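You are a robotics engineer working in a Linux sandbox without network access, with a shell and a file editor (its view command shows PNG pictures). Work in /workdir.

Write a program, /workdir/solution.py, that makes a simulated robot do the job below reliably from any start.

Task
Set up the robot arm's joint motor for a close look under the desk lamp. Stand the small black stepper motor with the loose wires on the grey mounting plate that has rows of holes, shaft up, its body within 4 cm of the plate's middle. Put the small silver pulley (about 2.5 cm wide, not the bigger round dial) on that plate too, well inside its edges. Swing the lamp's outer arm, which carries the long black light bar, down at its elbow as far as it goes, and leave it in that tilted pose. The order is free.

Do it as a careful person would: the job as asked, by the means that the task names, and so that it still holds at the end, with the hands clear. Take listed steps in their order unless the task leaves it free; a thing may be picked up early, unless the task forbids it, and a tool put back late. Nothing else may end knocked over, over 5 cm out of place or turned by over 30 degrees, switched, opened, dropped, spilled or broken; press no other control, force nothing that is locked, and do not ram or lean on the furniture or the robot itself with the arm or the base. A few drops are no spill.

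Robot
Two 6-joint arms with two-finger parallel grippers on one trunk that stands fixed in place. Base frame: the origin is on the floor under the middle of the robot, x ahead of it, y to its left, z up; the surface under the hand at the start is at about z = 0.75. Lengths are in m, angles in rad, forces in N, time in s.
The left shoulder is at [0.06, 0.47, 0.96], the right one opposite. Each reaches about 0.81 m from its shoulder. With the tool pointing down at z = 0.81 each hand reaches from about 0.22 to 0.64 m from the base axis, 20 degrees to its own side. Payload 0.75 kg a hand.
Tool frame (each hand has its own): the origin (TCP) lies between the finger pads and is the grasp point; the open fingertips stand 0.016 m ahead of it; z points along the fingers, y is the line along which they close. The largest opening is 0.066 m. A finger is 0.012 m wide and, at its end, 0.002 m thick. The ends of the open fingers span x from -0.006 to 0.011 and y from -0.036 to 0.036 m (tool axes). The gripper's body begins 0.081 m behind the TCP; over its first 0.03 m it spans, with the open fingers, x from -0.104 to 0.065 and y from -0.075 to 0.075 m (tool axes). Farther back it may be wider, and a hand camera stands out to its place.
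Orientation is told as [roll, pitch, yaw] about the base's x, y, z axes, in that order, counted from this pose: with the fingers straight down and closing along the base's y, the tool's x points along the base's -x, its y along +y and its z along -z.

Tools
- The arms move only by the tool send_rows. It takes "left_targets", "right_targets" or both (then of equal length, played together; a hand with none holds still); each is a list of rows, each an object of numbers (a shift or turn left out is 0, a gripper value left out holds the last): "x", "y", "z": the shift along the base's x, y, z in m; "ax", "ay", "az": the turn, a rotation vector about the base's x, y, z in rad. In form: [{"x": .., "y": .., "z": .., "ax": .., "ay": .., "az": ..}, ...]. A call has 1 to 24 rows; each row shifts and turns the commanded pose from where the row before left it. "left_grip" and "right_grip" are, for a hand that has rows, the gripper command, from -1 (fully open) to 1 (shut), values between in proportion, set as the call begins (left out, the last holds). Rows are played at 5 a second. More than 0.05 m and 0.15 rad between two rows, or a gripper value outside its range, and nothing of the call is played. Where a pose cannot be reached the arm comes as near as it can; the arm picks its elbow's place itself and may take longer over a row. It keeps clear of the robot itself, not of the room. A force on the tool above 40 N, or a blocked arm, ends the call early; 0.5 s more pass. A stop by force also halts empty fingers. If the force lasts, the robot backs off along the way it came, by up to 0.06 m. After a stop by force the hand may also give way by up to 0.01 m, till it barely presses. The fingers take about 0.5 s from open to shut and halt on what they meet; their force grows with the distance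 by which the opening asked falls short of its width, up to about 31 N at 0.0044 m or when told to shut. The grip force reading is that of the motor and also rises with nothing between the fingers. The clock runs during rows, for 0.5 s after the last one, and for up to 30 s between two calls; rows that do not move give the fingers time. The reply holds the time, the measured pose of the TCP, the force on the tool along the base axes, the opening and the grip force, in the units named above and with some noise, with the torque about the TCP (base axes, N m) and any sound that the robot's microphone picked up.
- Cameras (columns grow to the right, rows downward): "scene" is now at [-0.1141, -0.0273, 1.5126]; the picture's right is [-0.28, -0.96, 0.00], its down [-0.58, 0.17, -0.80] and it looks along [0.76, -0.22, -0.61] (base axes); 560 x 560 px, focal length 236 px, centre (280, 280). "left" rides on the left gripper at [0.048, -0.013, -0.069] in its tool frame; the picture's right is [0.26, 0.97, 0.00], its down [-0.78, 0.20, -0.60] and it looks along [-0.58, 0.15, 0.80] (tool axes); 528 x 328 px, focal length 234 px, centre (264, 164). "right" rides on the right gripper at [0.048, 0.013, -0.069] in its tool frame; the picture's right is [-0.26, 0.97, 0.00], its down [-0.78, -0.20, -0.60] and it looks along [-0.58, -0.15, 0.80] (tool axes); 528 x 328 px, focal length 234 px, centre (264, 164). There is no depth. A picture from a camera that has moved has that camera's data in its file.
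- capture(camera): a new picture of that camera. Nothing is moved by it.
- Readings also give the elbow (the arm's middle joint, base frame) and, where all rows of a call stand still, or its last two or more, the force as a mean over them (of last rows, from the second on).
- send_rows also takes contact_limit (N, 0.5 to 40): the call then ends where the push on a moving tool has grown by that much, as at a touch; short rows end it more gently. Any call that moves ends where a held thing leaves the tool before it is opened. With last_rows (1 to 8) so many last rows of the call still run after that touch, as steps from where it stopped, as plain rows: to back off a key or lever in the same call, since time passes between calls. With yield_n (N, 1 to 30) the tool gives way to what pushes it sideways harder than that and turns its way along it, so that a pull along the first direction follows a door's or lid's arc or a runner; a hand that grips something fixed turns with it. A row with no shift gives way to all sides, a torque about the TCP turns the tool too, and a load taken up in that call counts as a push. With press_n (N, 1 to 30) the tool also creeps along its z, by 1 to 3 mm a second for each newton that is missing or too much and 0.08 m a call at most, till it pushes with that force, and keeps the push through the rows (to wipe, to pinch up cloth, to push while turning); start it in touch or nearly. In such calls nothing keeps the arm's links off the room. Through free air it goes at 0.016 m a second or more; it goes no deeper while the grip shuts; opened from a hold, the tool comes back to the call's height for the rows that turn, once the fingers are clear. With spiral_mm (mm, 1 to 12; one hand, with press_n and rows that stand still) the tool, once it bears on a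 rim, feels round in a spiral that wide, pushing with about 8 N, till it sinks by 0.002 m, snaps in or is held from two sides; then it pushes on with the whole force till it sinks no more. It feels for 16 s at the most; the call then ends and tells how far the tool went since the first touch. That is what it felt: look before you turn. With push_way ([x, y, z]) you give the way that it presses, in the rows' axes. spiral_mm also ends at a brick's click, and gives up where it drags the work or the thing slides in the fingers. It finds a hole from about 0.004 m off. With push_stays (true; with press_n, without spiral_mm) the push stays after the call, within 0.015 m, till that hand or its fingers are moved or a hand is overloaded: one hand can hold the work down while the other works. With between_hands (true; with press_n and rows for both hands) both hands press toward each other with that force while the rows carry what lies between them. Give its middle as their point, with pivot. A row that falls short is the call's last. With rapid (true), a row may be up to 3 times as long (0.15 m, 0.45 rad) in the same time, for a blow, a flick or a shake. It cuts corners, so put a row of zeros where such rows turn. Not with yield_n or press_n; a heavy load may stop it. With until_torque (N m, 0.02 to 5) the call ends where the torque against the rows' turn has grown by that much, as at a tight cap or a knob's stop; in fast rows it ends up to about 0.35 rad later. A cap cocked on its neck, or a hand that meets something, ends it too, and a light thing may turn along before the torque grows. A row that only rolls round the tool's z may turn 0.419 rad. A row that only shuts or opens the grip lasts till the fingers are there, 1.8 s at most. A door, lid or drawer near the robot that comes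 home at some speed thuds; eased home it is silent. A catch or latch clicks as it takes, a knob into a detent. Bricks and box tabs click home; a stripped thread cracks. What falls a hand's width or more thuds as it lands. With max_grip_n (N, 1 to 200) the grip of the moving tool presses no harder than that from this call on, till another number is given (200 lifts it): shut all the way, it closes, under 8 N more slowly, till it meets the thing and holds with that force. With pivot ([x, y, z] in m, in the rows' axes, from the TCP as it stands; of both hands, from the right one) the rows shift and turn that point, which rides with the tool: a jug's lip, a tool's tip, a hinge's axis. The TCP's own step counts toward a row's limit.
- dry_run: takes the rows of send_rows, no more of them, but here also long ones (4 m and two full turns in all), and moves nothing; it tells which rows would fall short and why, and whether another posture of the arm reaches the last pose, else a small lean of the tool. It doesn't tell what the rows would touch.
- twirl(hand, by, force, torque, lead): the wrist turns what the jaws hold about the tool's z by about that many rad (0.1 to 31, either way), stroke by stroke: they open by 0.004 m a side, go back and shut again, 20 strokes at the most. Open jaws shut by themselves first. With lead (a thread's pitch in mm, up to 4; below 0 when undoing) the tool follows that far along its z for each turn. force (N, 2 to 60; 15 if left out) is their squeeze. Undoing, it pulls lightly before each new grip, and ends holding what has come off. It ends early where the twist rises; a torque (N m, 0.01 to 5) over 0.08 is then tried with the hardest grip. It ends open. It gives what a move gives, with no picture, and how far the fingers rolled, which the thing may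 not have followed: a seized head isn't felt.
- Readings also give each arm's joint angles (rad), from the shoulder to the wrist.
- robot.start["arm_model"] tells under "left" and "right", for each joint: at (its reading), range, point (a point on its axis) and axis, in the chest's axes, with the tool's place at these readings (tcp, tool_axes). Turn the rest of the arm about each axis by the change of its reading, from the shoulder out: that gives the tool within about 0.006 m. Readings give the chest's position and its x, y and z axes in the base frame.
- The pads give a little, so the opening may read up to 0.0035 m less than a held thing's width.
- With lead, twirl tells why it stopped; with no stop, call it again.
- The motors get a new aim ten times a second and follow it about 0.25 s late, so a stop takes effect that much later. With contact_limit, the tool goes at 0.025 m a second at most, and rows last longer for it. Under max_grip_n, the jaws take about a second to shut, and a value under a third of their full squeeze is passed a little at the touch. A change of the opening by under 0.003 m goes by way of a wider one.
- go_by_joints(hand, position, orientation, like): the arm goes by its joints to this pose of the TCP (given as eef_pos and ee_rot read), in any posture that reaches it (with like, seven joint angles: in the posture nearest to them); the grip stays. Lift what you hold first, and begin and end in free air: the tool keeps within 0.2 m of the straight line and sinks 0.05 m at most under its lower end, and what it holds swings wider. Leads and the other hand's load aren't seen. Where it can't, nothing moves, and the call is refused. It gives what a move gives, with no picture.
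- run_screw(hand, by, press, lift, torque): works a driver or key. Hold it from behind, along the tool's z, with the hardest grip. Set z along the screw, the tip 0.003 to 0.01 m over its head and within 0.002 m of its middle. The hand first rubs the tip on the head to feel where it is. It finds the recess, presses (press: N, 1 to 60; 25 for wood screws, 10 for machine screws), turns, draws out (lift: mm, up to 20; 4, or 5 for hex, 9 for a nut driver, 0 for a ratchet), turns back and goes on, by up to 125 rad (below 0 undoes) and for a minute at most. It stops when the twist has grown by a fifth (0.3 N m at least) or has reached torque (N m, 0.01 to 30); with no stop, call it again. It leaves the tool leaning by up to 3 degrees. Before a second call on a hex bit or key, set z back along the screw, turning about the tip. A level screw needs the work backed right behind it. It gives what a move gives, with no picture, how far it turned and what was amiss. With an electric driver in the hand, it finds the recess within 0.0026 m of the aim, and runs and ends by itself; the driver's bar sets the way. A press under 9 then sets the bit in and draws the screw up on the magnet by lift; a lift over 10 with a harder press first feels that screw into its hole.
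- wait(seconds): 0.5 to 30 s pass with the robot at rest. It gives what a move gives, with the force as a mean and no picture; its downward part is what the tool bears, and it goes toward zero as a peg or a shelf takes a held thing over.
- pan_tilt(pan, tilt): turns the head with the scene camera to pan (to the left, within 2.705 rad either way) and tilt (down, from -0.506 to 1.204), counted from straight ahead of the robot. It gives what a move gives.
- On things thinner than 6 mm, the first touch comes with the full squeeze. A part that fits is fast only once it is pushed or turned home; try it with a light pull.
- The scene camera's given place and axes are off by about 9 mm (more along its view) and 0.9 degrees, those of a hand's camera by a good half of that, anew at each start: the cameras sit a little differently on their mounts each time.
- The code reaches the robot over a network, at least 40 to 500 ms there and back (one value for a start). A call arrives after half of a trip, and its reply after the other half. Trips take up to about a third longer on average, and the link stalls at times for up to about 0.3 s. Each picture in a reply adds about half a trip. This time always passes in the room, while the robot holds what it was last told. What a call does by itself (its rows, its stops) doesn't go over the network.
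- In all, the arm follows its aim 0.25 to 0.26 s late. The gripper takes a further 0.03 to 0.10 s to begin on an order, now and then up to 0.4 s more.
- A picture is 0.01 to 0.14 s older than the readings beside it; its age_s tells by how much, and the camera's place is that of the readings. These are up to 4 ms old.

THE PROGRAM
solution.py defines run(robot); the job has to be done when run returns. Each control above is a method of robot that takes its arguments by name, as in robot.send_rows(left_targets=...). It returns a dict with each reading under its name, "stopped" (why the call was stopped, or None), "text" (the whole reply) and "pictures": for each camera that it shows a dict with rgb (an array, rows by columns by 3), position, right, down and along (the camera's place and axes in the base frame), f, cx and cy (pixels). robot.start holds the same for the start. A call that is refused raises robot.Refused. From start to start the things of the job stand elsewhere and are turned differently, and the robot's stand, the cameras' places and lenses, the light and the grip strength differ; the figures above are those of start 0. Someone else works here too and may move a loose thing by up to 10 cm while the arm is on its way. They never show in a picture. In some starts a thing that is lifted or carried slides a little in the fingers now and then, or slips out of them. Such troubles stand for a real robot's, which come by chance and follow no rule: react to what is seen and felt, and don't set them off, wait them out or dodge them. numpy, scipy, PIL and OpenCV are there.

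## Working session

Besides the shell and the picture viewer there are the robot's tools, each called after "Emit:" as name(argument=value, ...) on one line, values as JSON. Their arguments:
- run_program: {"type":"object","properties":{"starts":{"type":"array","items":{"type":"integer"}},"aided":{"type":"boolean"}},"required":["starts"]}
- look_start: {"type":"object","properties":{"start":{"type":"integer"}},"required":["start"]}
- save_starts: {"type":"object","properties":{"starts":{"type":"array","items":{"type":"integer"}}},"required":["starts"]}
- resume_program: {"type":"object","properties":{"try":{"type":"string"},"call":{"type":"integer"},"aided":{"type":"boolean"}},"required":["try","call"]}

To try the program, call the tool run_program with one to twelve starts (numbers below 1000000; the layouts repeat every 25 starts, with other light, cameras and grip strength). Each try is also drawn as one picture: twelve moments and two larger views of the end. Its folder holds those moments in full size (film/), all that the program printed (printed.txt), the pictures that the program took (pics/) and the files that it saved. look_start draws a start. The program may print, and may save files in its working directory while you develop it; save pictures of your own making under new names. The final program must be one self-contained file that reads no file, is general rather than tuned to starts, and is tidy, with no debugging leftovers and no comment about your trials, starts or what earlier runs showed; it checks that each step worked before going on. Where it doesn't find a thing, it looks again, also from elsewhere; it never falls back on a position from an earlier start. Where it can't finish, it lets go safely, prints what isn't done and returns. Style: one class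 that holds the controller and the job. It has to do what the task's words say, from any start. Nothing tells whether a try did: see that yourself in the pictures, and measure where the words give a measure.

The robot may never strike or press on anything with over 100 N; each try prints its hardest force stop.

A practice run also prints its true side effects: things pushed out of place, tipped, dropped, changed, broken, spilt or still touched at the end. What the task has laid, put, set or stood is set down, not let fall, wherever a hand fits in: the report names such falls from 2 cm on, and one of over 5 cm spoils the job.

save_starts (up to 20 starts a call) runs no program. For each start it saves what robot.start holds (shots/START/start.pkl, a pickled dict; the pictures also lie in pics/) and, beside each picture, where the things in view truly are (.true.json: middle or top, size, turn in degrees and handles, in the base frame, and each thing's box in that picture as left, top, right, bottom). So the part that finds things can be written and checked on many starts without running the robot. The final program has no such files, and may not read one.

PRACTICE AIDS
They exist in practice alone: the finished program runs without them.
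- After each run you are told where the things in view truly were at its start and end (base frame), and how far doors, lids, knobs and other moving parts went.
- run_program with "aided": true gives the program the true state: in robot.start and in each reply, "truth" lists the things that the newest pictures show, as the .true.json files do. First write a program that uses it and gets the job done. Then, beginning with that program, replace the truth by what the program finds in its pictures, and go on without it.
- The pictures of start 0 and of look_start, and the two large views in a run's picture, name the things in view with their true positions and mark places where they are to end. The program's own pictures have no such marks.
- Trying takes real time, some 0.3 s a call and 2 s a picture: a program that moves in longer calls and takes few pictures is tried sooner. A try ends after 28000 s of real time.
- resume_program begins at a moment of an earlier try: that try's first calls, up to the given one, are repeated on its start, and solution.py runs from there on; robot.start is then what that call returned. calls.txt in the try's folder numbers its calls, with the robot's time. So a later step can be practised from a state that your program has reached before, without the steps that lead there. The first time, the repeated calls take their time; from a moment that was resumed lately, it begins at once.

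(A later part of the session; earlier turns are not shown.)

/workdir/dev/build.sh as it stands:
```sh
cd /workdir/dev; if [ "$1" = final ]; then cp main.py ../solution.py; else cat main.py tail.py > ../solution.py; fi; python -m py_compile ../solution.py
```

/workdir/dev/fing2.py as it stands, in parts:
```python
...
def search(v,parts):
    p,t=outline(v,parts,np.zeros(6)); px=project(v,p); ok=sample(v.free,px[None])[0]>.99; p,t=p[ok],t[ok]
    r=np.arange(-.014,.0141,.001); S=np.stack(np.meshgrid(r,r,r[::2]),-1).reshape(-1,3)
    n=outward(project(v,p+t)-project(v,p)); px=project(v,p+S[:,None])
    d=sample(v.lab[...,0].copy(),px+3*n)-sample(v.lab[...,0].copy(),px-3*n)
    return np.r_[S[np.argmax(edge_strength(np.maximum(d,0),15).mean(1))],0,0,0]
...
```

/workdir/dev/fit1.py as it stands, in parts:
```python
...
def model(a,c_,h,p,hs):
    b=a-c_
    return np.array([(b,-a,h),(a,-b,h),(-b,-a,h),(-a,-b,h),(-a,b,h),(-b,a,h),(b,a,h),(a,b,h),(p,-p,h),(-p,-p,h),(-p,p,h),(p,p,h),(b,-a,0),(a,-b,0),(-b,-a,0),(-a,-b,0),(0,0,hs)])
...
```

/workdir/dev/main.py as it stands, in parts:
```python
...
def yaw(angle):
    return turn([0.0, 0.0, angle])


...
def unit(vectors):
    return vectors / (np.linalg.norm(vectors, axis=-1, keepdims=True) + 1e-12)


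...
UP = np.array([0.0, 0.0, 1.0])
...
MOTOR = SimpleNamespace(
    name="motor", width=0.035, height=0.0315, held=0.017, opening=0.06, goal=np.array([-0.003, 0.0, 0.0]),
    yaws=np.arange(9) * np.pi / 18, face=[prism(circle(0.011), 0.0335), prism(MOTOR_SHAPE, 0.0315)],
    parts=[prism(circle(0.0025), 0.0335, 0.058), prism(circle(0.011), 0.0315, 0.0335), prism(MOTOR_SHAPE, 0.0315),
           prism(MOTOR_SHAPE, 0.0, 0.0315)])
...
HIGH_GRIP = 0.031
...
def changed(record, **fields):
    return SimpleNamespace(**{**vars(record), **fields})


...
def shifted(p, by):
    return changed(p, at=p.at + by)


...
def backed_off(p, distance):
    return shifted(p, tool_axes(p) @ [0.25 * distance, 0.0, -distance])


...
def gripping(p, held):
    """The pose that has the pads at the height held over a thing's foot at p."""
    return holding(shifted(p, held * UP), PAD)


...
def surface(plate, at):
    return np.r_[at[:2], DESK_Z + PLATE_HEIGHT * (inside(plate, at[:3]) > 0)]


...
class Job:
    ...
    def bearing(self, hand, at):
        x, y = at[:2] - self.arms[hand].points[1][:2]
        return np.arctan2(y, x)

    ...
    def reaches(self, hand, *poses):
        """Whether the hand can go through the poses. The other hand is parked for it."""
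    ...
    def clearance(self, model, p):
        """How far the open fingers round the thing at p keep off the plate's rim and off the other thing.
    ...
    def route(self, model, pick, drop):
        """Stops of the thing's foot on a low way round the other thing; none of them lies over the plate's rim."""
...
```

```bash
cd /workdir && sed -n 660,960p dev/main.py; cat dev/tail.py; cat dev/chk.py; cat dev/sum.sh
```

```text
    def locate(self, model):
        """The thing's state: it is sought where it was last seen, then wherever the head sees something like it."""
        last = self.places.pop(model.name, None)
        thing = None if last is None else self.inspect(model, last)
        for view in self.surveys() if thing is None else ():
            for near in spots(view, model, self.plate):
                thing = self.inspect(model, near)
                if thing is not None:
                    return thing
            for hand in PARK:
                self.park(hand)
        return thing

    def track(self, hand, model, thing):
        """The thing's state in a new picture, or None if it is no longer about where it was."""
        now = find(self.look(hand), model, thing[:3], 0.025, leans_like(thing))
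        if now is not None:
            now[3] = thing[3] + (wrap(4 * (now[3] - thing[3])) / 4 if model is MOTOR else 0.0)
        return now

    def in_place(self, model, at):
        if model is MOTOR:
            return apart(at, self.plate) < 0.025
        return inside(self.plate, at[:3]) > 0.036 and (self.done["motor"] or apart(at, self.plate) > 0.055)

    def confirm(self, model, within):
        """Whether the head sees the thing where the hand left it. What they differ by corrects the head's camera."""
        at = self.places[model.name]
        for spot in spots(next(self.surveys()), model, self.plate):
            if apart(spot, at) < within:
                shift = np.r_[at[:2] - spot[:2], 0.0]
                for place_seen in (self.scene_shift, self.plate, self.bar, self.first_view.at):
                    place_seen[:3] += shift
                return True
        return False

    # Picking and placing

    def other_place(self, model):
        return self.places.get("pulley" if model is MOTOR else "motor")

    def asides(self, bearing):
        """Turns from a bearing to headings all round, among them those square to the plate; the least first."""
        return sorted(wrap(self.plate[3] + np.arange(16) * np.pi / 8 - bearing), key=abs)

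    def options(self, model, thing):
        """Ways to move the thing, the best first: onto the plate, else to where the right hand can take it on."""
        at, goal = thing[:3], place(model.goal, self.plate)
        other, front = self.other_place(model), min(0.41, self.plate[0] - 0.19)
        relays = [np.array([front, y, DESK_Z]) for y in ((0.04, -0.08, 0.12) if model is MOTOR else (-0.2, -0.3, -0.08))]
        relays = [relay for relay in relays if other is None or apart(relay, other) > 0.12]
        radial, onward = self.bearing("right", at), self.bearing("right", goal)
        if model is PULLEY:
            for aside in self.asides(radial)[:9]:
                for tilt in (0.3, 0.2, 0.4, 0.1):
                    yield "right", pose(at, radial + aside, tilt), pose(goal, onward, tilt)
        elif abs(wrap(thing[3] - radial)) < 0.9:
            for tilt in (0.45, 0.5, 0.55, 0.6):
                yield "right", pose(at, radial + wrap(thing[3] - radial), tilt), pose(goal, onward + 0.05, tilt)
        for relay in relays:
            for tilt, lean in ((0.0, 0.0), (0.15, 0.0), (0.3, 0.0), (0.45, 0.0), (0.6, 0.0), (0.0, 0.17), (0.0, 0.34)):
                for hand in self.hands_for(at):
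                    start, end = self.bearing(hand, at), self.bearing(hand, relay)
                    if model is PULLEY:
                        turns = [(aside, 0.0) for aside in self.asides(start)]
                    else:
                        turns = [(wrap(thing[3] + flip - start), wrap(self.bearing("right", relay) + flip - end))
                                 for flip in (0.0, np.pi)]
                        turns.sort(key=lambda t: max(abs(t[0]), abs(t[1])) + 0.3 * abs(t[1] - t[0]))
                    for a, b in turns:
                        pick = leaning_out(at, start + a, lean) if lean else pose(at, start + a, tilt)
                        yield hand, pick, pose(relay, end + b, pick.tilt)

    def clearance(self, model, p):
        """How far the open fingers round the thing at p keep off the plate's rim and off the other thing.
        Below zero also where they have failed before, and the more so with the same tilt."""
        tips = p.at + grid([-0.008, 0.008], [-model.opening / 2, model.opening / 2], [0.0]) @ yaw(p.heading).T
        other, gaps = self.other_place(model), [0.025]
        if inside(self.plate, p.at) < 0.01:
            gaps.append(-inside(self.plate, tips).max())
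        if other is not None:
            gaps += [apart(tip, other) - 0.02 for tip in tips]
        for old in self.blocked:
            if apart(old.at, p.at) < 0.025 and abs(np.sin(old.heading - p.heading)) < 0.45:
                gaps.append(-0.04 if abs(old.tilt - p.tilt) < 0.04 else -0.02)
        return min(gaps)

    def route(self, model, pick, drop):
        """Stops of the thing's foot on a low way round the other thing; none of them lies over the plate's rim."""
        height = pick.at[2] - surface(self.plate, pick.at)[2] + DESK_Z + CARRY_HEIGHT
        corners = [shifted(p, (height - p.at[2]) * UP) for p in (pick, drop)]
        other, line = self.other_place(model), corners[1].at - corners[0].at
        if other is not None:
            share = (other - corners[0].at) @ line / (line @ line + 1e-9)
            nearest = between(*corners, share)
            gap = apart(nearest.at, other)
            if 0.1 < share < 0.9 and gap < 0.06:
                corners.insert(1, shifted(nearest, (nearest.at - other) * [1, 1, 0] * (0.08 / (gap + 1e-6) - 1)))
        stops = []
        for a, b in zip(corners, corners[1:]):
            count = int(apart(a.at, b.at) / 0.1) + 1
            legs = [between(a, b, k / count) for k in range(1, count)]
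            stops += [p for p in legs if abs(inside(self.plate, p.at)) > 0.035] + [b]
        return corners[:1] + stops

    def plan(self, model, thing):
        """The hand, the poses of the thing's foot where it is picked up and put down, and the height of the grip.
        A motor with no room beside it is gripped high, and only drawn a little way along its own level."""
        options = sorted(self.options(model, thing), key=lambda way: -round(self.clearance(model, way[1]) / 0.005))
        for leeway in (0.025, 0.0):
            for hand, pick, drop in options:
                held, stops = model.held + 0.02 * abs(pick.roll), self.route(model, pick, drop)
                if model is MOTOR and self.clearance(model, pick) < 0.012:
                    if abs(drop.at[2] - surface(self.plate, pick.at)[2]) > 0.01:
                        continue
                    held, stops = HIGH_GRIP, []
                    drop = changed(pick, at=surface(self.plate, pick.at + 0.05 * unit(drop.at - pick.at)))
                take, leave = gripping(pick, held), gripping(drop, held)
                farther = shifted(take, yaw(self.bearing(hand, take.at)) @ [leeway, 0.0, -0.008])
                if self.reaches(hand, backed_off(take, 0.08), shifted(take, [-0.56 * leeway, 0.0, -0.008]), farther,
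                                *(gripping(p, held) for p in stops), shifted(leave, -0.01 * UP),
                                backed_off(leave, 0.08)):
                    return hand, pick, drop, held
        raise RuntimeError(f"no hand reaches the {model.name}")

    def approach(self, hand, model, thing, pick, held):
        """Brings the open fingers round the thing by sight. Gives its state there; None if it has been moved or
        the fingers are blocked."""
        twist = pick.heading - thing[3]
        self.grip(hand, model.opening)
        for distance in (0.08, 0.035, 0.018, 0.007, 0.0, 0.0, 0.0):
            pads = changed(pick, at=place(held * UP, thing), heading=thing[3] + twist)
            aim = backed_off(holding(pads, PAD), distance)
            arrived = self.move(hand, aim, step=0.03 if distance > 0.05 else 0.012)
            if not arrived or (distance < 0.01 and self.tool(hand)[0][2] > aim.at[2] + 0.007):
                self.blocked.append(pick)
                return None
            now = self.track(hand, model, thing)
            if now is None or abs(now[3] - thing[3]) > 0.25 or (distance < 0.05 and apart(now, thing) > 0.015):
                return None
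            thing = now
            miss = np.abs(self.in_tool(hand, place(held * UP, thing)) - PAD)
            if distance == 0.0 and (miss < [0.0025, 0.005, 0.003]).all():
                break
        return thing if (miss < 0.006).all() else None

    def foot_in_hand(self, hand, model, foot):
        """Where the held thing's foot is now seen in the tool's frame, or None."""
        origin, axes = self.tool(hand)
        view = self.look(hand)
        for slide in (0.0, 0.01):
            now = find(view, model, origin + axes @ foot - slide * UP, 0.025, [UPRIGHT], 0.15)
            if now is not None:
                return self.in_tool(hand, now[:3])
        return None

    def carry(self, hand, model, foot, route, may_slide):
        """Carries the thing, looking after each leg how it sits. Gives its foot in the tool's frame, or None if it
        has slid too far or is gone."""
        first = foot
        for p in route:
            for _ in range(3):
                arrived = self.move(hand, holding(p, foot), step=0.015)
                foot = self.foot_in_hand(hand, model, foot) if self.holds(hand, model) else None
                if foot is None or np.linalg.norm(foot - first) > may_slide:
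                    return None
                origin, axes = self.tool(hand)
                if arrived and (origin + axes @ foot)[2] > p.at[2] - 0.007:
                    break
            if not arrived:
                return None
        return foot

    def let_go(self, hand, opening):
        """Lowers whatever the fingers hold till it bears, opens them and backs off."""
        if 0.002 < self.state[hand + "_opening"] < 0.045:
            self.move(hand, shifted(self.pose(hand), -0.005 * UP), step=0.003)
            self.feel(hand, lambda at: -UP, 0.08, 0.75, 0.0045)
        self.grip(hand, opening)
        self.withdraw(hand, 0.08)

    def transfer(self, model, thing):
        hand, pick, drop, held = self.plan(model, thing)
        thing = self.approach(hand, model, thing, pick, held)
        if thing is None:
            self.withdraw(hand, 0.07)
            return
        self.grip(hand, 0.0)
        if self.holds(hand, model):
            pick = changed(pick, at=thing[:3], heading=self.pose(hand).heading)
            stops = [] if held == HIGH_GRIP else self.route(model, pick, drop)
            foot = self.carry(hand, model, self.in_tool(hand, thing[:3]), stops, model.height - held + 0.008)
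            if foot is not None:
                sag = thing[2] - surface(self.plate, thing)[2]
                self.move(hand, holding(shifted(drop, (sag + 0.014) * UP), foot), step=0.006)
        self.places[model.name] = surface(self.plate, self.tool(hand)[0])
        self.let_go(hand, model.opening)

    def bring(self, model):
        for _ in range(9):
            thing = self.locate(model)
            if thing is None:
                return False
            if self.in_place(model, thing):
                self.confirm(model, 0.05)
                if self.in_place(model, thing):
                    return True
            self.transfer(model, thing)
        return False

    # The lamp

    def pushing(self, angle):
        """The pose with the open fingers lying on the lamp's bar, beside its arm."""
        beside = yaw(self.bar[3]) @ [0.012, 0.075, 0.018]
        return pose(swung(self.bar, angle)[:3] + beside, self.bar[3], 1.25 + 0.37 * max(angle, 0.0))

    def downward(self, at):
        """The way on from where the fingers are: a little steeper than the bar's arc, which spares the lower arm."""
        arc = np.array([self.pushing(angle).at for angle in np.arange(0.0, 1.3, 0.01)])
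        k = min(np.linalg.norm(arc - at, axis=1).argmin(), len(arc) - 2)
        return unit(unit(arc[k + 1] - arc[k]) - 0.3 * UP)

    def swing_lamp(self):
        """Pushes the bar round the elbow till it stops, then looks whether it has stayed down."""
        hand, level = "right", self.pushing(0.0)
        self.park("left")
        self.grip(hand, FULL_OPENING)
        before = pose(level.at + [-0.14, 0.0, -0.03], level.heading, 1.0)
        arrived = self.move(hand, pose(level.at + [-0.21, -0.05, -0.12], 0.3, 0.5), before,
                            shifted(before, [0.02, 0.0, 0.08]), shifted(level, [-0.05, 0.0, 0.05]),
                            shifted(level, 0.045 * UP))
        arrived = arrived and self.move(hand, *map(self.pushing, np.radians(np.arange(-4, 35, 2))), step=0.01)
        stopped = arrived and self.feel(hand, self.downward, 0.15, 0.35, 0.0028)
        here = self.pose(hand)
        self.move(hand, shifted(here, [-0.025, 0.0, 0.025]), shifted(here, [-0.1, 0.0, 0.03]), step=0.015)
        self.move(hand, pose(here.at + [-0.14, 0.0, -0.01], here.heading, 1.0), pose(PARK[hand] + 0.08 * UP, 0.0, 0.3))
        return swing_between(self.first_view, next(self.surveys()), self.bar) > 0.8 and stopped

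    # The job

    def work(self):
        for hand in PARK:
            self.look(hand, self.robot.start["pictures"][hand])
        self.find_fixtures()
        for _ in range(3):
            for model in (PULLEY, MOTOR):
                self.done[model.name] = self.done[model.name] or self.bring(model)
            self.done["lamp"] = self.done["lamp"] or self.swing_lamp()
            for model in (PULLEY, MOTOR):
                self.done[model.name] = self.done[model.name] and self.confirm(model, 0.025)
            if all(self.done.values()):
                return

    def run(self):
        try:
            self.work()
        except (RuntimeError, self.robot.Refused) as trouble:
            print("Stopped:", trouble)
            for hand in PARK:
                if self.state[hand + "_opening"] < 0.045:
                    self.let_go(hand, FULL_OPENING)
        left = [name for name, done in self.done.items() if not done]
        print("Not done: " + ", ".join(left) if left else "Done.")


def run(robot):
    Job(robot).run()


# ---- development logging
import pickle as _pk, time as _time, traceback as _tb
_F = open("dbg.txt", "w"); _LOG = []; _DRY = []; _J = [None]
def _say(*a):
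    print(f"{_J[0].state['t']:6.1f}", *a, file=_F, flush=True)
def _r(v, k=1000): return None if v is None else np.round(np.asarray(v, float) * k).astype(int).tolist()
def _truth(name):
    T = _J[0].T
    if name == "motor" and "stepper motor" in T:
        m = T["stepper motor"]; at = np.array(m["centre"]) + yaw(np.radians(m["yaw"] - 1)) @ [-0.053, -0.014, 0]
        return _r(np.r_[at[:2], m["foot_top_z"][0]]), m["yaw"], m["tilt"]
    if name == "pulley" and "large pulley" in T:
        m = T["large pulley"]; return _r(np.r_[m["centre"][:2], m["foot_top_z"][0]]), m["tilt"]
_view_of = view_of
def view_of(p):
    v = _view_of(p); v.rgb = p["rgb"]; return v
_find, _fit, _sup = find, fit, []
def fit(*a):
    r = _fit(*a); _sup.append(r[1]); return r
def find(view, model, near, radius, *a):
    _sup.clear(); r = _find(view, model, near, radius, *a)
    _say("  find", model.name, "near", _r(near), "->", _r(r), "sup", round(max(_sup[:10]), 2), "true", _truth(model.name))
    _LOG.append(dict(t=_J[0].state["t"], kind=model.name, view={k: v for k, v in vars(view).items() if k != "lab"}, near=near, radius=radius, state=r, true=_truth(model.name)))
    return r
_spots = spots
def spots(view, model, plate):
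    r = _spots(view, model, plate); _say("  spots", model.name, [_r(p) for p in r], "plate", _r(plate[:4]))
    _LOG.append(dict(t=_J[0].state["t"], kind="scene", view={k: v for k, v in vars(view).items() if k != "lab"}, plate=plate.copy(), spots=r))
    return r
_swung = swung
class _Rob:
    def __init__(s, r): s.r = r
    def __getattr__(s, k):
        f = getattr(s.r, k)
        if k not in ("capture", "send_rows", "dry_run"): return f
        def g(**kw):
            rep = f(**kw)
            for t in rep.get("truth") or []: _J[0].T[t["name"]] = t
            if k == "send_rows" and rep["stopped"]: _say("STOPPED", rep["stopped"])
            if k == "send_rows" and "reach" in rep["text"]: _say("SHORT", [l for l in rep["text"].split("\n") if "reach" in l])
            if k == "dry_run" and "short" in rep["text"]: _DRY.append(rep["text"])
            return rep
        return g
def _wrapm(name, fmt):
    f = getattr(Job, name)
    def g(self, *a, **k):
        r = f(self, *a, **k); _say(name, fmt(self, a, r)); return r
    setattr(Job, name, g)
def _p(p): return f"{_r(p.at)} h{p.heading:.2f} t{p.tilt:.2f}" + (f" r{p.roll:.2f}" if abs(p.roll) > 0.05 else "")
_wrapm("move", lambda s, a, r: f"{a[0][0]} {_p(a[-1])} e{_r(s.tool(a[0])[0] - a[-1].at)} F{s.state[a[0] + '_force']} o{s.state[a[0] + '_opening']} {'' if r else 'FAILED'}")
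_wrapm("grip", lambda s, a, r: f"{a} {s.state[a[0] + '_opening']}")
_wrapm("plan", lambda s, a, r: f"{a[0].name} {r[0]} {_p(r[1])} -> {_p(r[2])} held {r[3]:.3f} dry {len(_DRY)} {_DRY.clear() or ''}")
_wrapm("approach", lambda s, a, r: "LOST" + " blocked" * len(s.blocked) if r is None else f"miss {_r((place(a[4] * UP, r) - s.tool(a[0])[0]) @ s.tool(a[0])[1] - PAD)}")
_wrapm("carry", lambda s, a, r: "DROPPED" if r is None else f"foot {_r(r)}")
_wrapm("confirm", lambda s, a, r: f"{a[0].name} {r} plate {_r(s.plate[:4])} true {s.T.get('mounting plate', {}).get('top')}")
_wrapm("find_fixtures", lambda s, a, r: f"bar {_r(s.bar)} mounts {[_r(m) for m in s.mounts.values()]} {s.T.get('lamp head', {}).get('handles')}")
_wrapm("swing_lamp", lambda s, a, r: f"{r} {[s.T.get('lamp head', {}).get(k) for k in ('now', 'centre', 'pivot')]}")
_wrapm("bring", lambda s, a, r: f"{a[0].name} {r}")
_feel = Job.feel
def _feel2(self, hand, way, *a):
    tr = []
    def w(at): tr.append((at, self.state[hand + "_force"][2])); return way(at)
    r = _feel(self, hand, w, *a)
    _say("feel", r, _r(tr[0][0]), [round(float(1000 * (a[0] - b[0])[2]), 1) for a, b in zip(tr, tr[1:])], "Fz", tr[-1][1], "->", _r(self.tool(hand)[0])); return r
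Job.feel = _feel2
_sb = swing_between
def swing_between(*a):
    r = _sb(*a); _say("  bar seen at", np.degrees(r)); return r
def run(robot):
    job = _J[0] = Job(_Rob(robot)); job.T = {t["name"]: t for t in robot.start.get("truth") or []}
    try:
        job.run()
    except Exception:
        _say(_tb.format_exc()); raise
    finally:
        for e in _LOG: e["view"]["free"] = e["view"]["free"].astype(np.uint8)
        _pk.dump(_LOG, open("log.pkl", "wb"))
import sys,glob,re
for d in sorted(glob.glob(f'/workdir/runs/{sys.argv[1]}_start*'),key=lambda d:int(d.split('start')[-1])):
    L=open(d+'/dbg.txt').read().split('\n')
    c=lambda w:sum(w in l for l in L)
    print(d[14:],'plans',c(' plan '),'drop',c('DROPPED'),'lost',c('LOST'),'blocked',c('blocked'),'failed',c('FAILED'),'stop',c('STOPPED'),'short',c('SHORT'),'false',c(' False'),'lamp',c('swing_lamp'))
for d in /workdir/runs/$1_start*; do echo "== $(basename $d)"; grep -E "plan|LOST|DROPPED|FAILED|STOPPED|SHORT|None|False|bar seen|Error|Trace" $d/dbg.txt | grep -v "true None$" | cut -c1-${2:-150}; grep -E "find .*-> None" $d/dbg.txt | grep "true None$" | cut -c1-150; done
```

```bash
cd /workdir && python - <<'E'
p='dev/main.py'; s=open(p).read()
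old=s[s.index("        for leeway in (0.025, 0.0):"):s.index("        raise RuntimeError(f\"no hand reaches")]
new='''        for nearer, farther in ((0.014, 0.025), (0.0, 0.0)):
            for hand, pick, drop in options:
                held, stops = model.held + 0.02 * abs(pick.roll), self.route(model, pick, drop)
                if model is MOTOR and self.clearance(model, pick) < 0.012:
                    if abs(drop.at[2] - surface(self.plate, pick.at)[2]) > 0.01:
                        continue
                    held, stops = HIGH_GRIP, []
                    drop = changed(pick, at=surface(self.plate, pick.at + 0.05 * unit(drop.at - pick.at)))
                take, leave = gripping(pick, held), gripping(drop, held)
                leeway = [-nearer, 0.0, -0.008], yaw(self.bearing(hand, take.at)) @ [farther, 0.0, -0.008]
                if self.reaches(hand, backed_off(take, 0.08), *(shifted(take, by) for by in leeway),
                                *(gripping(p, held) for p in stops), shifted(leave, -0.01 * UP),
                                backed_off(leave, 0.08)):
                    return hand, pick, drop, held
'''
s=s.replace(old,new); open(p,'w').write(s)
E
sh dev/build.sh && echo ok
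```

```text
ok
```

Emit:
run_program(starts=[37], aided=true)

```text
start 37: the program ran to its end; ended at 251 s after 149 calls; force stops 1, the hardest at 40 N; side effects: none; picture: runs/023_start37/film.png
truly, at the start (base frame, m): stepper motor middle [0.462, -0.043, 0.766], turned -85.0 degrees; mounting plate top [0.626, -0.097, 0.766], turned -90.0 degrees; large pulley middle [0.367, -0.134, 0.757], turned -170.0 degrees; lamp head middle [0.559, -0.298, 1.253], turned to -25.0 degrees (shut -25.0, open 25.0); bolt middle [0.3, -0.62, 0.759], turned -10.0 degrees; nut middle [0.375, -0.615, 0.754], turned -90.0 degrees; bolt middle [0.29, -0.655, 0.759], turned 7.0 degrees; steel parts dish middle [0.36, 0.66, 0.771], turned -90.0 degrees; nut middle [0.385, -0.645, 0.754], turned -70.0 degrees
truly, at the end (base frame, m): stepper motor middle [0.665, -0.06, 0.782], turned 35.0 degrees; mounting plate top [0.626, -0.097, 0.766], turned -90.0 degrees; large pulley middle [0.613, -0.196, 0.773], turned 173.0 degrees; lamp head middle [0.633, -0.298, 1.104], turned to 25.0 degrees (shut -25.0, open 25.0); bolt middle [0.3, -0.62, 0.759], turned -10.0 degrees; bolt middle [0.29, -0.655, 0.759], turned 7.0 degrees; nut middle [0.375, -0.615, 0.754], turned -90.0 degrees; nut middle [0.385, -0.645, 0.754], turned -70.0 degrees; washer middle [0.42, -0.62, 0.751], turned -90.0 degrees; washer middle [0.44, -0.65, 0.751], turned -90.0 degrees; motor test jig middle [0.385, -0.76, 0.78], turned -90.0 degrees; test disc middle [0.385, -0.8, 0.822], turned to -0.0 degrees (shut 0.0, open 360.0); supply lead middle [0.57, -0.631, 0.753]; supply lead middle [0.612, -0.616, 0.753]
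truly, parts that move: lamp head turns from -25 (shut) to 25 (open) degrees: -25 at the start, -25 to 25 on the way, 25 at the end; kitchen scale tare button slides from 0 (shut) to 2 (open) mm: -0 at the start, -0 to -0 on the way, -0 at the end; test disc turns from 0 (shut) to 360 (open) degrees: -0 at the start, -0 to -0 on the way, -0 at the end; down arrow key slides from 0 (shut) to 4 (open) mm: -0 at the start, -0 to -0 on the way, -0 at the end; right arrow key slides from 0 (shut) to 4 (open) mm: -0 at the start, -0 to -0 on the way, -0 at the end; space key slides from 0 (shut) to 4 (open) mm: -0 at the start, -0 to -0 on the way, -0 at the end; motor shaft turns from 0 (shut) to 360 (open) degrees: 0 at the start, 0 to 0 on the way, -0 at the end; right alt key slides from 0 (shut) to 4 (open) mm: -0 at the start, -0 to -0 on the way, -0 at the end
Done.
```

```bash
cd /workdir && python dev/chk.py 023; sh dev/sum.sh 023 220; grep -E "feel" runs/023_start37/dbg.txt | cut -c1-400
```

```text
023_start37 plans 3 drop 0 lost 0 blocked 0 failed 1 stop 1 short 0 false 0 lamp 1
== 023_start37
  12.6 plan pulley right [373, -129, 749] h0.78 t0.30 -> [618, -189, 766] h0.47 t0.30 held 0.015 dry 0 
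  73.9 plan motor left [452, 20, 741] h-1.46 t0.30 -> [410, 40, 750] h0.97 t0.30 held 0.017 dry 0 
 135.6 plan motor right [414, 36, 745] h0.97 t0.45 -> [631, -96, 766] h0.63 t0.45 held 0.017 dry 0 
 184.5 STOPPED stopped in row 3 (right hand): the force on the tool passed its limit at 40 N (the readings are from after the stop); the commanded pose is now the measured one
 185.9 move r [585, -127, 860] h0.63 t0.47 e[38, 28, -54] F[-25.1, -15.5, 2.4] o0.0607 FAILED
 248.8   bar seen at 69.0
  50.2 feel True [613, -190, 800] [2.2, 3.1, 3.7, 1.8, 0.0] Fz 9.4 -> [614, -190, 790]
 120.4 feel True [408, 40, 782] [0.2, 1.7, 2.8, 0.5] Fz 7.4 -> [409, 40, 777]
 182.7 feel True [629, -94, 808] [4.0, 2.1, 1.0, 1.2, 1.9] Fz 3.8 -> [628, -96, 794]
 239.9 feel True [600, -204, 1152] [1.6, 2.1, 1.2, 2.1, 2.3, 1.5, 4.1, 1.4, 1.8, 3.2, 3.0, 1.3, 1.7, 3.5, 1.7, 0.9, 0.2, 0.1, -0.3] Fz 10.3 -> [627, -206, 1119]
```

Emit:
run_program(starts=[32,26,35,31], aided=true)

```text
start 32: the program ran to its end; ended at 246 s after 150 calls; force stops 0; side effects: none; picture: runs/024_start32/film.png
truly, at the start (base frame, m): stepper motor middle [0.424, 0.133, 0.766], turned -46.0 degrees; mounting plate top [0.626, -0.097, 0.766], turned -90.0 degrees; large pulley middle [0.447, -0.283, 0.757], turned 13.0 degrees; lamp head middle [0.559, -0.298, 1.253], turned to -25.0 degrees (shut -25.0, open 25.0); bolt middle [0.3, -0.62, 0.759], turned -10.0 degrees; nut middle [0.375, -0.615, 0.754], turned -90.0 degrees; run switch middle [0.367, -0.711, 0.794], turned to -22.0 degrees (shut -22.0, open 22.0); bolt middle [0.29, -0.655, 0.759], turned 7.0 degrees; steel parts dish middle [0.36, 0.66, 0.771], turned -90.0 degrees; nut middle [0.385, -0.645, 0.754], turned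 -70.0 degrees
truly, at the end (base frame, m): stepper motor middle [0.658, -0.057, 0.782], turned 38.0 degrees; mounting plate top [0.626, -0.097, 0.766], turned -90.0 degrees; large pulley middle [0.602, -0.169, 0.773], turned 21.0 degrees; lamp head middle [0.633, -0.298, 1.104], turned to 25.0 degrees (shut -25.0, open 25.0); bolt middle [0.3, -0.62, 0.759], turned -10.0 degrees; bolt middle [0.29, -0.655, 0.759], turned 7.0 degrees; nut middle [0.375, -0.615, 0.754], turned -90.0 degrees; nut middle [0.385, -0.645, 0.754], turned -70.0 degrees; run switch middle [0.367, -0.711, 0.794], turned to -22.0 degrees (shut -22.0, open 22.0); washer middle [0.42, -0.62, 0.751], turned -90.0 degrees; steel parts dish middle [0.36, 0.66, 0.771], turned -90.0 degrees; washer middle [0.44, -0.65, 0.751], turned -90.0 degrees; motor test jig middle [0.385, -0.76, 0.78], turned -90.0 degrees; test disc middle [0.385, -0.8, 0.822], turned to -0.0 degrees (shut 0.0, open 360.0); supply lead middle [0.57, -0.631, 0.753]; supply lead middle [0.612, -0.616, 0.753]
truly, parts that move: lamp head turns from -25 (shut) to 25 (open) degrees: -25 at the start, -25 to 25 on the way, 25 at the end; run switch turns from -22 (shut) to 22 (open) degrees: -22 at the start, -22 to -22 on the way, -22 at the end; kitchen scale tare button slides from 0 (shut) to 2 (open) mm: -0 at the start, -0 to -0 on the way, -0 at the end; motor shaft turns from 0 (shut) to 360 (open) degrees: 0 at the start, 0 to 0 on the way, 0 at the end; test disc turns from 0 (shut) to 360 (open) degrees: -0 at the start, -0 to -0 on the way, -0 at the end; right arrow key slides from 0 (shut) to 4 (open) mm: -0 at the start, -0 to -0 on the way, -0 at the end; down arrow key slides from 0 (shut) to 4 (open) mm: -0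 at the start, -0 to -0 on the way, -0 at the end; lower door latch turns from 0 (shut) to 90 (open) degrees: -0 at the start, -0 to -0 on the way, -0 at the end
Done.

start 26: the program ran to its end; ended at 169 s after 109 calls; force stops 0; side effects: none; picture: runs/024_start26/film.png
truly, at the start (base frame, m): stepper motor middle [0.353, 0.006, 0.766], turned 100.0 degrees; mounting plate top [0.576, -0.097, 0.766], turned -90.0 degrees; large pulley middle [0.259, -0.225, 0.757], turned 96.0 degrees; lamp head middle [0.509, -0.298, 1.253], turned to -25.0 degrees (shut -25.0, open 25.0); nut middle [0.325, -0.615, 0.754], turned -90.0 degrees; bolt middle [0.25, -0.62, 0.759], turned -10.0 degrees; steel parts dish middle [0.31, 0.66, 0.771], turned -90.0 degrees; run switch middle [0.317, -0.711, 0.794], turned to -22.0 degrees (shut -22.0, open 22.0); upper door latch middle [0.679, -0.465, 0.934], turned to 0.0 degrees (shut 0.0, open 90.0); washer middle [0.37, -0.62, 0.751], turned -90.0 degrees; nut middle [0.335, -0.645, 0.754], turned -70.0 degrees; bolt middle [0.24, -0.655, 0.759], turned 7.0 degrees
truly, at the end (base frame, m): stepper motor middle [0.607, -0.072, 0.782], turned 36.0 degrees; mounting plate top [0.576, -0.097, 0.766], turned -90.0 degrees; large pulley middle [0.546, -0.177, 0.773], turned 81.0 degrees; lamp head middle [0.583, -0.298, 1.104], turned to 25.0 degrees (shut -25.0, open 25.0); bolt middle [0.25, -0.62, 0.759], turned -10.0 degrees; nut middle [0.325, -0.615, 0.754], turned -90.0 degrees; bolt middle [0.24, -0.655, 0.759], turned 7.0 degrees; nut middle [0.335, -0.645, 0.754], turned -70.0 degrees; washer middle [0.37, -0.62, 0.751], turned -90.0 degrees; steel parts dish middle [0.31, 0.66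, 0.771], turned -90.0 degrees; run switch middle [0.317, -0.711, 0.794], turned to -22.0 degrees (shut -22.0, open 22.0); washer middle [0.39, -0.65, 0.751], turned -90.0 degrees; motor test jig middle [0.335, -0.76, 0.78], turned -90.0 degrees; test disc middle [0.335, -0.8, 0.822], turned to -0.0 degrees (shut 0.0, open 360.0); supply lead middle [0.52, -0.631, 0.753]; kitchen scale tare button middle [0.234, 0.805, 0.769], slid to -0.0 (shut 0.0, open 0.002)
truly, parts that move: lamp head turns from -25 (shut) to 25 (open) degrees: -25 at the start, -25 to 25 on the way, 25 at the end; run switch turns from -22 (shut) to 22 (open) degrees: -22 at the start, -22 to -22 on the way, -22 at the end; upper door latch turns from 0 (shut) to 90 (open) degrees: 0 at the start, 0 to 0 on the way, 0 at the end; kitchen scale tare button slides from 0 (shut) to 2 (open) mm: -0 at the start, -0 to -0 on the way, -0 at the end; test disc turns from 0 (shut) to 360 (open) degrees: -0 at the start, -0 to -0 on the way, -0 at the end; motor shaft turns from 0 (shut) to 360 (open) degrees: 0 at the start, 0 to 0 on the way, -0 at the end; left arrow key slides from 0 (shut) to 4 (open) mm: -0 at the start, -0 to -0 on the way, -0 at the end; down arrow key slides from 0 (shut) to 4 (open) mm: -0 at the start, -0 to -0 on the way, -0 at the end
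Done.

start 35: the program ran to its end; ended at 239 s after 157 calls; force stops 0; side effects: none; picture: runs/024_start35/film.png
truly, at the start (base frame, m): stepper motor middle [0.444, 0.139, 0.766], turned -37.0 degrees; mounting plate top [0.626, -0.097, 0.766], turned -90.0 degrees; large pulley middle [0.404, -0.161, 0.757], turned -74.0 degrees; lamp head middle [0.559, -0.298, 1.253], turned to -25.0 degrees (shut -25.0, open 25.0); bolt middle [0.3, -0.62, 0.759], turned -10.0 degrees; nut middle [0.375, -0.615, 0.754], turned -90.0 degrees; steel parts dish middle [0.36, 0.66, 0.771], turned -90.0 degrees; run switch middle [0.367, -0.711, 0.794], turned to -22.0 degrees (shut -22.0, open 22.0); bolt middle [0.29, -0.655, 0.759], turned 7.0 degrees; nut middle [0.385, -0.645, 0.754], turned -70.0 degrees
truly, at the end (base frame, m): stepper motor middle [0.664, -0.059, 0.782], turned 36.0 degrees; mounting plate top [0.626, -0.097, 0.766], turned -90.0 degrees; large pulley middle [0.608, -0.178, 0.773], turned -91.0 degrees; lamp head middle [0.633, -0.298, 1.104], turned to 25.0 degrees (shut -25.0, open 25.0); bolt middle [0.3, -0.62, 0.759], turned -10.0 degrees; bolt middle [0.29, -0.655, 0.759], turned 7.0 degrees; nut middle [0.375, -0.615, 0.754], turned -90.0 degrees; steel parts dish middle [0.36, 0.66, 0.771], turned -90.0 degrees; washer middle [0.42, -0.62, 0.751], turned -90.0 degrees; washer middle [0.44, -0.65, 0.751], turned -90.0 degrees; motor test jig middle [0.385, -0.76, 0.78], turned -90.0 degrees; test disc middle [0.385, -0.8, 0.822], turned to -0.0 degrees (shut 0.0, open 360.0); supply lead middle [0.57, -0.631, 0.753]; supply lead middle [0.612, -0.616, 0.753]; kitchen scale middle [0.37, 0.86, 0.759],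 turned -90.0 degrees
truly, parts that move: lamp head turns from -25 (shut) to 25 (open) degrees: -25 at the start, -25 to 25 on the way, 25 at the end; run switch turns from -22 (shut) to 22 (open) degrees: -22 at the start, -22 to -22 on the way, -22 at the end; kitchen scale tare button slides from 0 (shut) to 2 (open) mm: -0 at the start, -0 to -0 on the way, -0 at the end; motor shaft turns from 0 (shut) to 360 (open) degrees: 0 at the start, 0 to 0 on the way, 0 at the end; test disc turns from 0 (shut) to 360 (open) degrees: -0 at the start, -0 to -0 on the way, -0 at the end; left arrow key slides from 0 (shut) to 4 (open) mm: -0 at the start, -0 to -0 on the way, -0 at the end; down arrow key slides from 0 (shut) to 4 (open) mm: -0 at the start, -0 to -0 on the way, -0 at the end; right arrow key slides from 0 (shut) to 4 (open) mm: -0 at the start, -0 to -0 on the way, -0 at the end
Done.

start 31: the program ran to its end; ended at 386 s after 332 calls; force stops 0; side effects: none; picture: runs/024_start31/film.png
truly, at the start (base frame, m): stepper motor middle [0.244, 0.054, 0.766], turned -98.0 degrees; mounting plate top [0.576, -0.097, 0.766], turned -90.0 degrees; large pulley middle [0.246, -0.109, 0.757], turned -52.0 degrees; lamp head middle [0.509, -0.298, 1.253], turned to -25.0 degrees (shut -25.0, open 25.0); nut middle [0.325, -0.615, 0.754], turned -90.0 degrees; bolt middle [0.25, -0.62, 0.759], turned -10.0 degrees; washer middle [0.37, -0.62, 0.751], turned -90.0 degrees; steel parts dish middle [0.31, 0.66, 0.771], turned -90.0 degrees; upper door latch middle [0.679, -0.465, 0.934], turned to 0.0 degrees (shut 0.0, open 90.0); nut middle [0.335, -0.645, 0.754], turned -70.0 degrees; bolt middle [0.24, -0.655, 0.759],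 turned 7.0 degrees
truly, at the end (base frame, m): stepper motor middle [0.598, -0.043, 0.782], turned 39.0 degrees; mounting plate top [0.576, -0.097, 0.766], turned -90.0 degrees; large pulley middle [0.557, -0.156, 0.773], turned -129.0 degrees; lamp head middle [0.583, -0.298, 1.104], turned to 25.0 degrees (shut -25.0, open 25.0); bolt middle [0.25, -0.62, 0.759], turned -10.0 degrees; nut middle [0.325, -0.615, 0.754], turned -90.0 degrees; bolt middle [0.24, -0.655, 0.759], turned 7.0 degrees; nut middle [0.335, -0.645, 0.754], turned -70.0 degrees; washer middle [0.37, -0.62, 0.751], turned -90.0 degrees; run switch middle [0.317, -0.711, 0.794], turned to -22.0 degrees (shut -22.0, open 22.0); washer middle [0.39, -0.65, 0.751], turned -90.0 degrees; motor test jig middle [0.335, -0.76, 0.78], turned -90.0 degrees; test disc middle [0.335, -0.8, 0.822], turned to -0.0 degrees (shut 0.0, open 360.0); supply lead middle [0.52, -0.631, 0.753]; supply lead middle [0.562, -0.616, 0.753]; crumpled tissue middle [0.578, 0.347, 0.764]
truly, parts that move: lamp head turns from -25 (shut) to 25 (open) degrees: -25 at the start, -25 to 25 on the way, 25 at the end; upper door latch turns from 0 (shut) to 90 (open) degrees: 0 at the start, 0 to 0 on the way, 0 at the end; kitchen scale tare button slides from 0 (shut) to 2 (open) mm: -0 at the start, -0 to -0 on the way, -0 at the end; test disc turns from 0 (shut) to 360 (open) degrees: -0 at the start, -0 to -0 on the way, -0 at the end; motor shaft turns from 0 (shut) to 360 (open) degrees: 0 at the start, 0 to 0 on the way, 0 at the end; space key slides from 0 (shut) to 4 (open) mm: -0 at the start, -0 to -0 on the way, -0 at the end; right shift key slides from 0 (shut) to 4 (open) mm: -0 at the start, -0 to -0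 on the way, -0 at the end; enter key slides from 0 (shut) to 4 (open) mm: -0 at the start, -0 to -0 on the way, -0 at the end
Done.
```

```bash
cd /workdir && python dev/chk.py 024; awk '$1>160 && $1<200' runs/023_start37/dbg.txt | cut -c1-260; grep -n "" runs/023_start37/calls.txt | sed -n 100,122p | cut -c1-200; ls runs/023_start37 runs/023_start37/film
```

```text
024_start26 plans 2 drop 0 lost 0 blocked 0 failed 0 stop 0 short 0 false 0 lamp 1
024_start31 plans 6 drop 1 lost 2 blocked 0 failed 0 stop 0 short 0 false 0 lamp 1
024_start32 plans 3 drop 1 lost 0 blocked 0 failed 0 stop 0 short 0 false 0 lamp 1
024_start35 plans 4 drop 0 lost 1 blocked 0 failed 0 stop 0 short 0 false 0 lamp 1
 161.1 move r [408, 51, 807] h0.93 t0.45 e[0, 1, 1] F[15.9, 23.2, -9.2] o0.0345 
 161.1   find motor near [411, 54, 782] -> [412, 54, 781, 918, 12, -43] sup 0.78 true ([413, 43, 784], 52.0, 1)
 164.5 move r [481, 2, 808] h0.83 t0.45 e[0, 0, 7] F[-11.2, -10.7, 3.4] o0.0345 
 164.5   find motor near [484, 4, 787] -> [484, 4, 787, 830, 12, -40] sup 0.74 true ([482, -5, 790], 46.0, 1)
 169.0 move r [627, -97, 808] h0.63 t0.45 e[-2, 1, -1] F[-32.2, -20.2, 0.6] o0.0345 
 169.0   find motor near [629, -94, 780] -> [629, -95, 780, 620, -14, -51] sup 0.67 true ([627, -102, 782], 36.0, 1)
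 169.0 carry foot [9, -1, 26]
 171.6 move r [627, -96, 804] h0.63 t0.45 e[0, 1, 5] F[-33.4, -21.6, 0.5] o0.0345 
 173.4 move r [627, -96, 805] h0.63 t0.46 e[2, 1, 3] F[14.1, 9.1, 0.2] o0.0345 
 182.7 feel True [629, -94, 808] [4.0, 2.1, 1.0, 1.2, 1.9] Fz 3.8 -> [628, -96, 794]
 184.5 grip ('right', 0.06) 0.0607
 184.5 STOPPED stopped in row 3 (right hand): the force on the tool passed its limit at 40 N (the readings are from after the stop); the commanded pose is now the measured one
 185.9 move r [585, -127, 860] h0.63 t0.47 e[38, 28, -54] F[-25.1, -15.5, 2.4] o0.0607 FAILED
 188.1 move r [623, -99, 885] h0.63 t0.46 e[-5, -4, -28] F[-3.5, -2.5, -8.7] o0.0607 
 190.1 move r [569, -134, 901] h0.58 t0.30 e[0, 4, 4] F[27.3, 16.7, -1.4] o0.0607 
 190.1   find motor near [627, -96, 766] -> [639, -94, 761, 643, -2, -66] sup 0.57 true ([629, -101, 766], 35.0, 0)
 198.1 move r [270, -500, 980] h0.00 t0.00 e[3, 0, 14] F[14.2, -1.3, 3.8] o0.0607 
 198.1   spots motor [[633, -100, 766], [515, 621, 750], [613, -191, 766]] plate [634, -96, 766, -10]
 198.1 confirm motor True plate [639, -90, 766, -10] true [0.626, -0.097, 0.766]
 198.1 bring motor True
100:100 164.9 s capture
101:101 169.0 s send_rows
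102:102 169.9 s capture
103:103 171.6 s send_rows
104:104 173.4 s send_rows
105:105 174.8 s send_rows
106:106 176.1 s send_rows
107:107 177.4 s send_rows
108:108 178.8 s send_rows
109:109 180.2 s send_rows
110:110 181.6 s send_rows
111:111 182.7 s send_rows
112:112 184.5 s send_rows
113:113 185.9 s send_rows
114:114 188.1 s send_rows
115:115 188.5 s dry_run
116:116 190.1 s send_rows
117:117 190.5 s capture
118:118 198.1 s send_rows
119:119 198.5 s capture
120:120 200.7 s send_rows
121:121 206.2 s send_rows
122:122 211.6 s send_rows
runs/023_start37:
calls.txt
dbg.txt
film
film.png
log.pkl
pics
printed.txt
solution.py

runs/023_start37/film:
00_0s.png
01_13s.png
02_40s.png
03_61s.png
04_74s.png
05_93s.png
06_125s.png
07_154s.png
08_185s.png
09_212s.png
10_249s.png
11_251s.png
```

View /workdir/runs/023_start37/film.png

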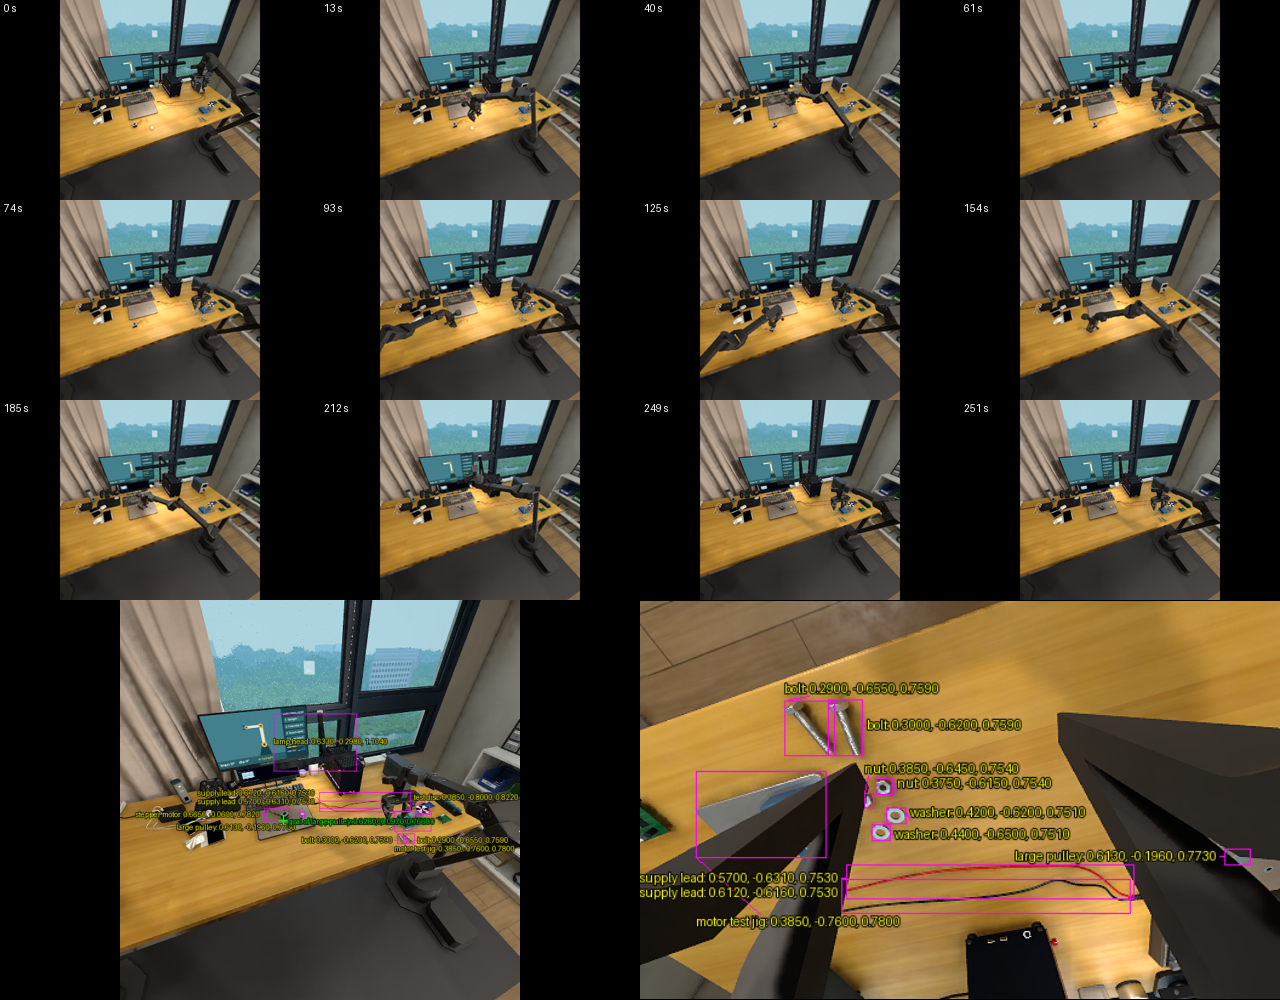

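```bash
cd /workdir && python - <<'E'
import glob,re,numpy as np
for d in sorted(glob.glob('runs/02[2-4]_start*')+glob.glob('runs/017_start*')):
    L=open(d+'/dbg.txt').read().split('\n')
    best=[]
    for l in L:
        m=re.search(r'move (\w) (\[.*?\]) h(\S+) t(\S+).* F(\[.*?\])',l)
        if m:
            F=np.linalg.norm(eval(m.group(5))); best.append((round(F),m.group(1),m.group(2),m.group(4)))
    best.sort(reverse=True)
    print(d[5:],sum('STOPPED' in l for l in L),best[:2])
E
```

```text
017_start16 0 [(27, 'r', '[575, -97, 803]', '0.45'), (26, 'r', '[575, -96, 807]', '0.45')]
017_start17 0 [(31, 'r', '[448, -14, 894]', '0.15'), (31, 'l', '[470, 26, 771]', '0.15')]
017_start20 0 [(34, 'r', '[624, -86, 808]', '0.50'), (32, 'r', '[624, -86, 812]', '0.50')]
017_start22 0 [(34, 'r', '[613, -96, 808]', '0.45'), (28, 'r', '[613, -96, 808]', '0.45')]
017_start24 0 [(32, 'r', '[624, -94, 808]', '0.45'), (30, 'r', '[570, -204, 916]', '0.00')]
017_start8 0 [(35, 'r', '[625, -98, 809]', '0.45'), (35, 'r', '[624, -98, 805]', '0.45')]
022_start25 0 [(31, 'r', '[615, -106, 799]', '0.45'), (29, 'r', '[617, -105, 802]', '0.45')]
022_start26 0 [(27, 'r', '[526, -143, 910]', '0.15'), (26, 'r', '[569, -116, 797]', '0.45')]
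022_start27 0 [(31, 'r', '[628, -91, 811]', '0.50'), (28, 'r', '[615, -159, 805]', '0.30')]
022_start28 0 [(36, 'r', '[628, -110, 803]', '0.45'), (34, 'r', '[628, -110, 799]', '0.45')]
022_start29 0 [(31, 'r', '[578, -163, 910]', '0.15'), (29, 'r', '[621, -137, 808]', '0.45')]
022_start31 0 [(28, 'r', '[521, -125, 910]', '0.15'), (27, 'r', '[561, -96, 807]', '0.45')]
022_start32 0 [(31, 'r', '[621, -103, 805]', '0.45'), (30, 'r', '[621, -102, 805]', '0.45')]
022_start33 0 [(33, 'r', '[623, -99, 807]', '0.45'), (32, 'r', '[623, -100, 811]', '0.45')]
022_start35 0 [(35, 'r', '[623, -106, 803]', '0.45'), (33, 'r', '[623, -106, 799]', '0.45')]
022_start36 0 [(33, 'r', '[619, -172, 796]', '0.30'), (33, 'r', '[415, 117, 774]', '0.60')]
022_start37 0 [(38, 'l', '[446, 24, 878]', '0.02'), (37, 'l', '[446, 24, 878]', '0.02')]
022_start38 0 [(36, 'r', '[626, -101, 802]', '0.45'), (35, 'r', '[626, -102, 806]', '0.45')]
023_start37 1 [(40, 'r', '[627, -96, 804]', '0.45'), (38, 'r', '[627, -97, 808]', '0.45')]
024_start26 0 [(28, 'r', '[551, -183, 803]', '0.20'), (27, 'r', '[530, -144, 910]', '0.15')]
024_start31 0 [(29, 'r', '[559, -159, 805]', '0.30'), (29, 'r', '[531, -176, 916]', '0.00')]
024_start32 0 [(32, 'r', '[624, -104, 810]', '0.45'), (31, 'r', '[623, -105, 805]', '0.45')]
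024_start35 0 [(38, 'r', '[627, -104, 804]', '0.45'), (38, 'r', '[626, -103, 800]', '0.45')]
```

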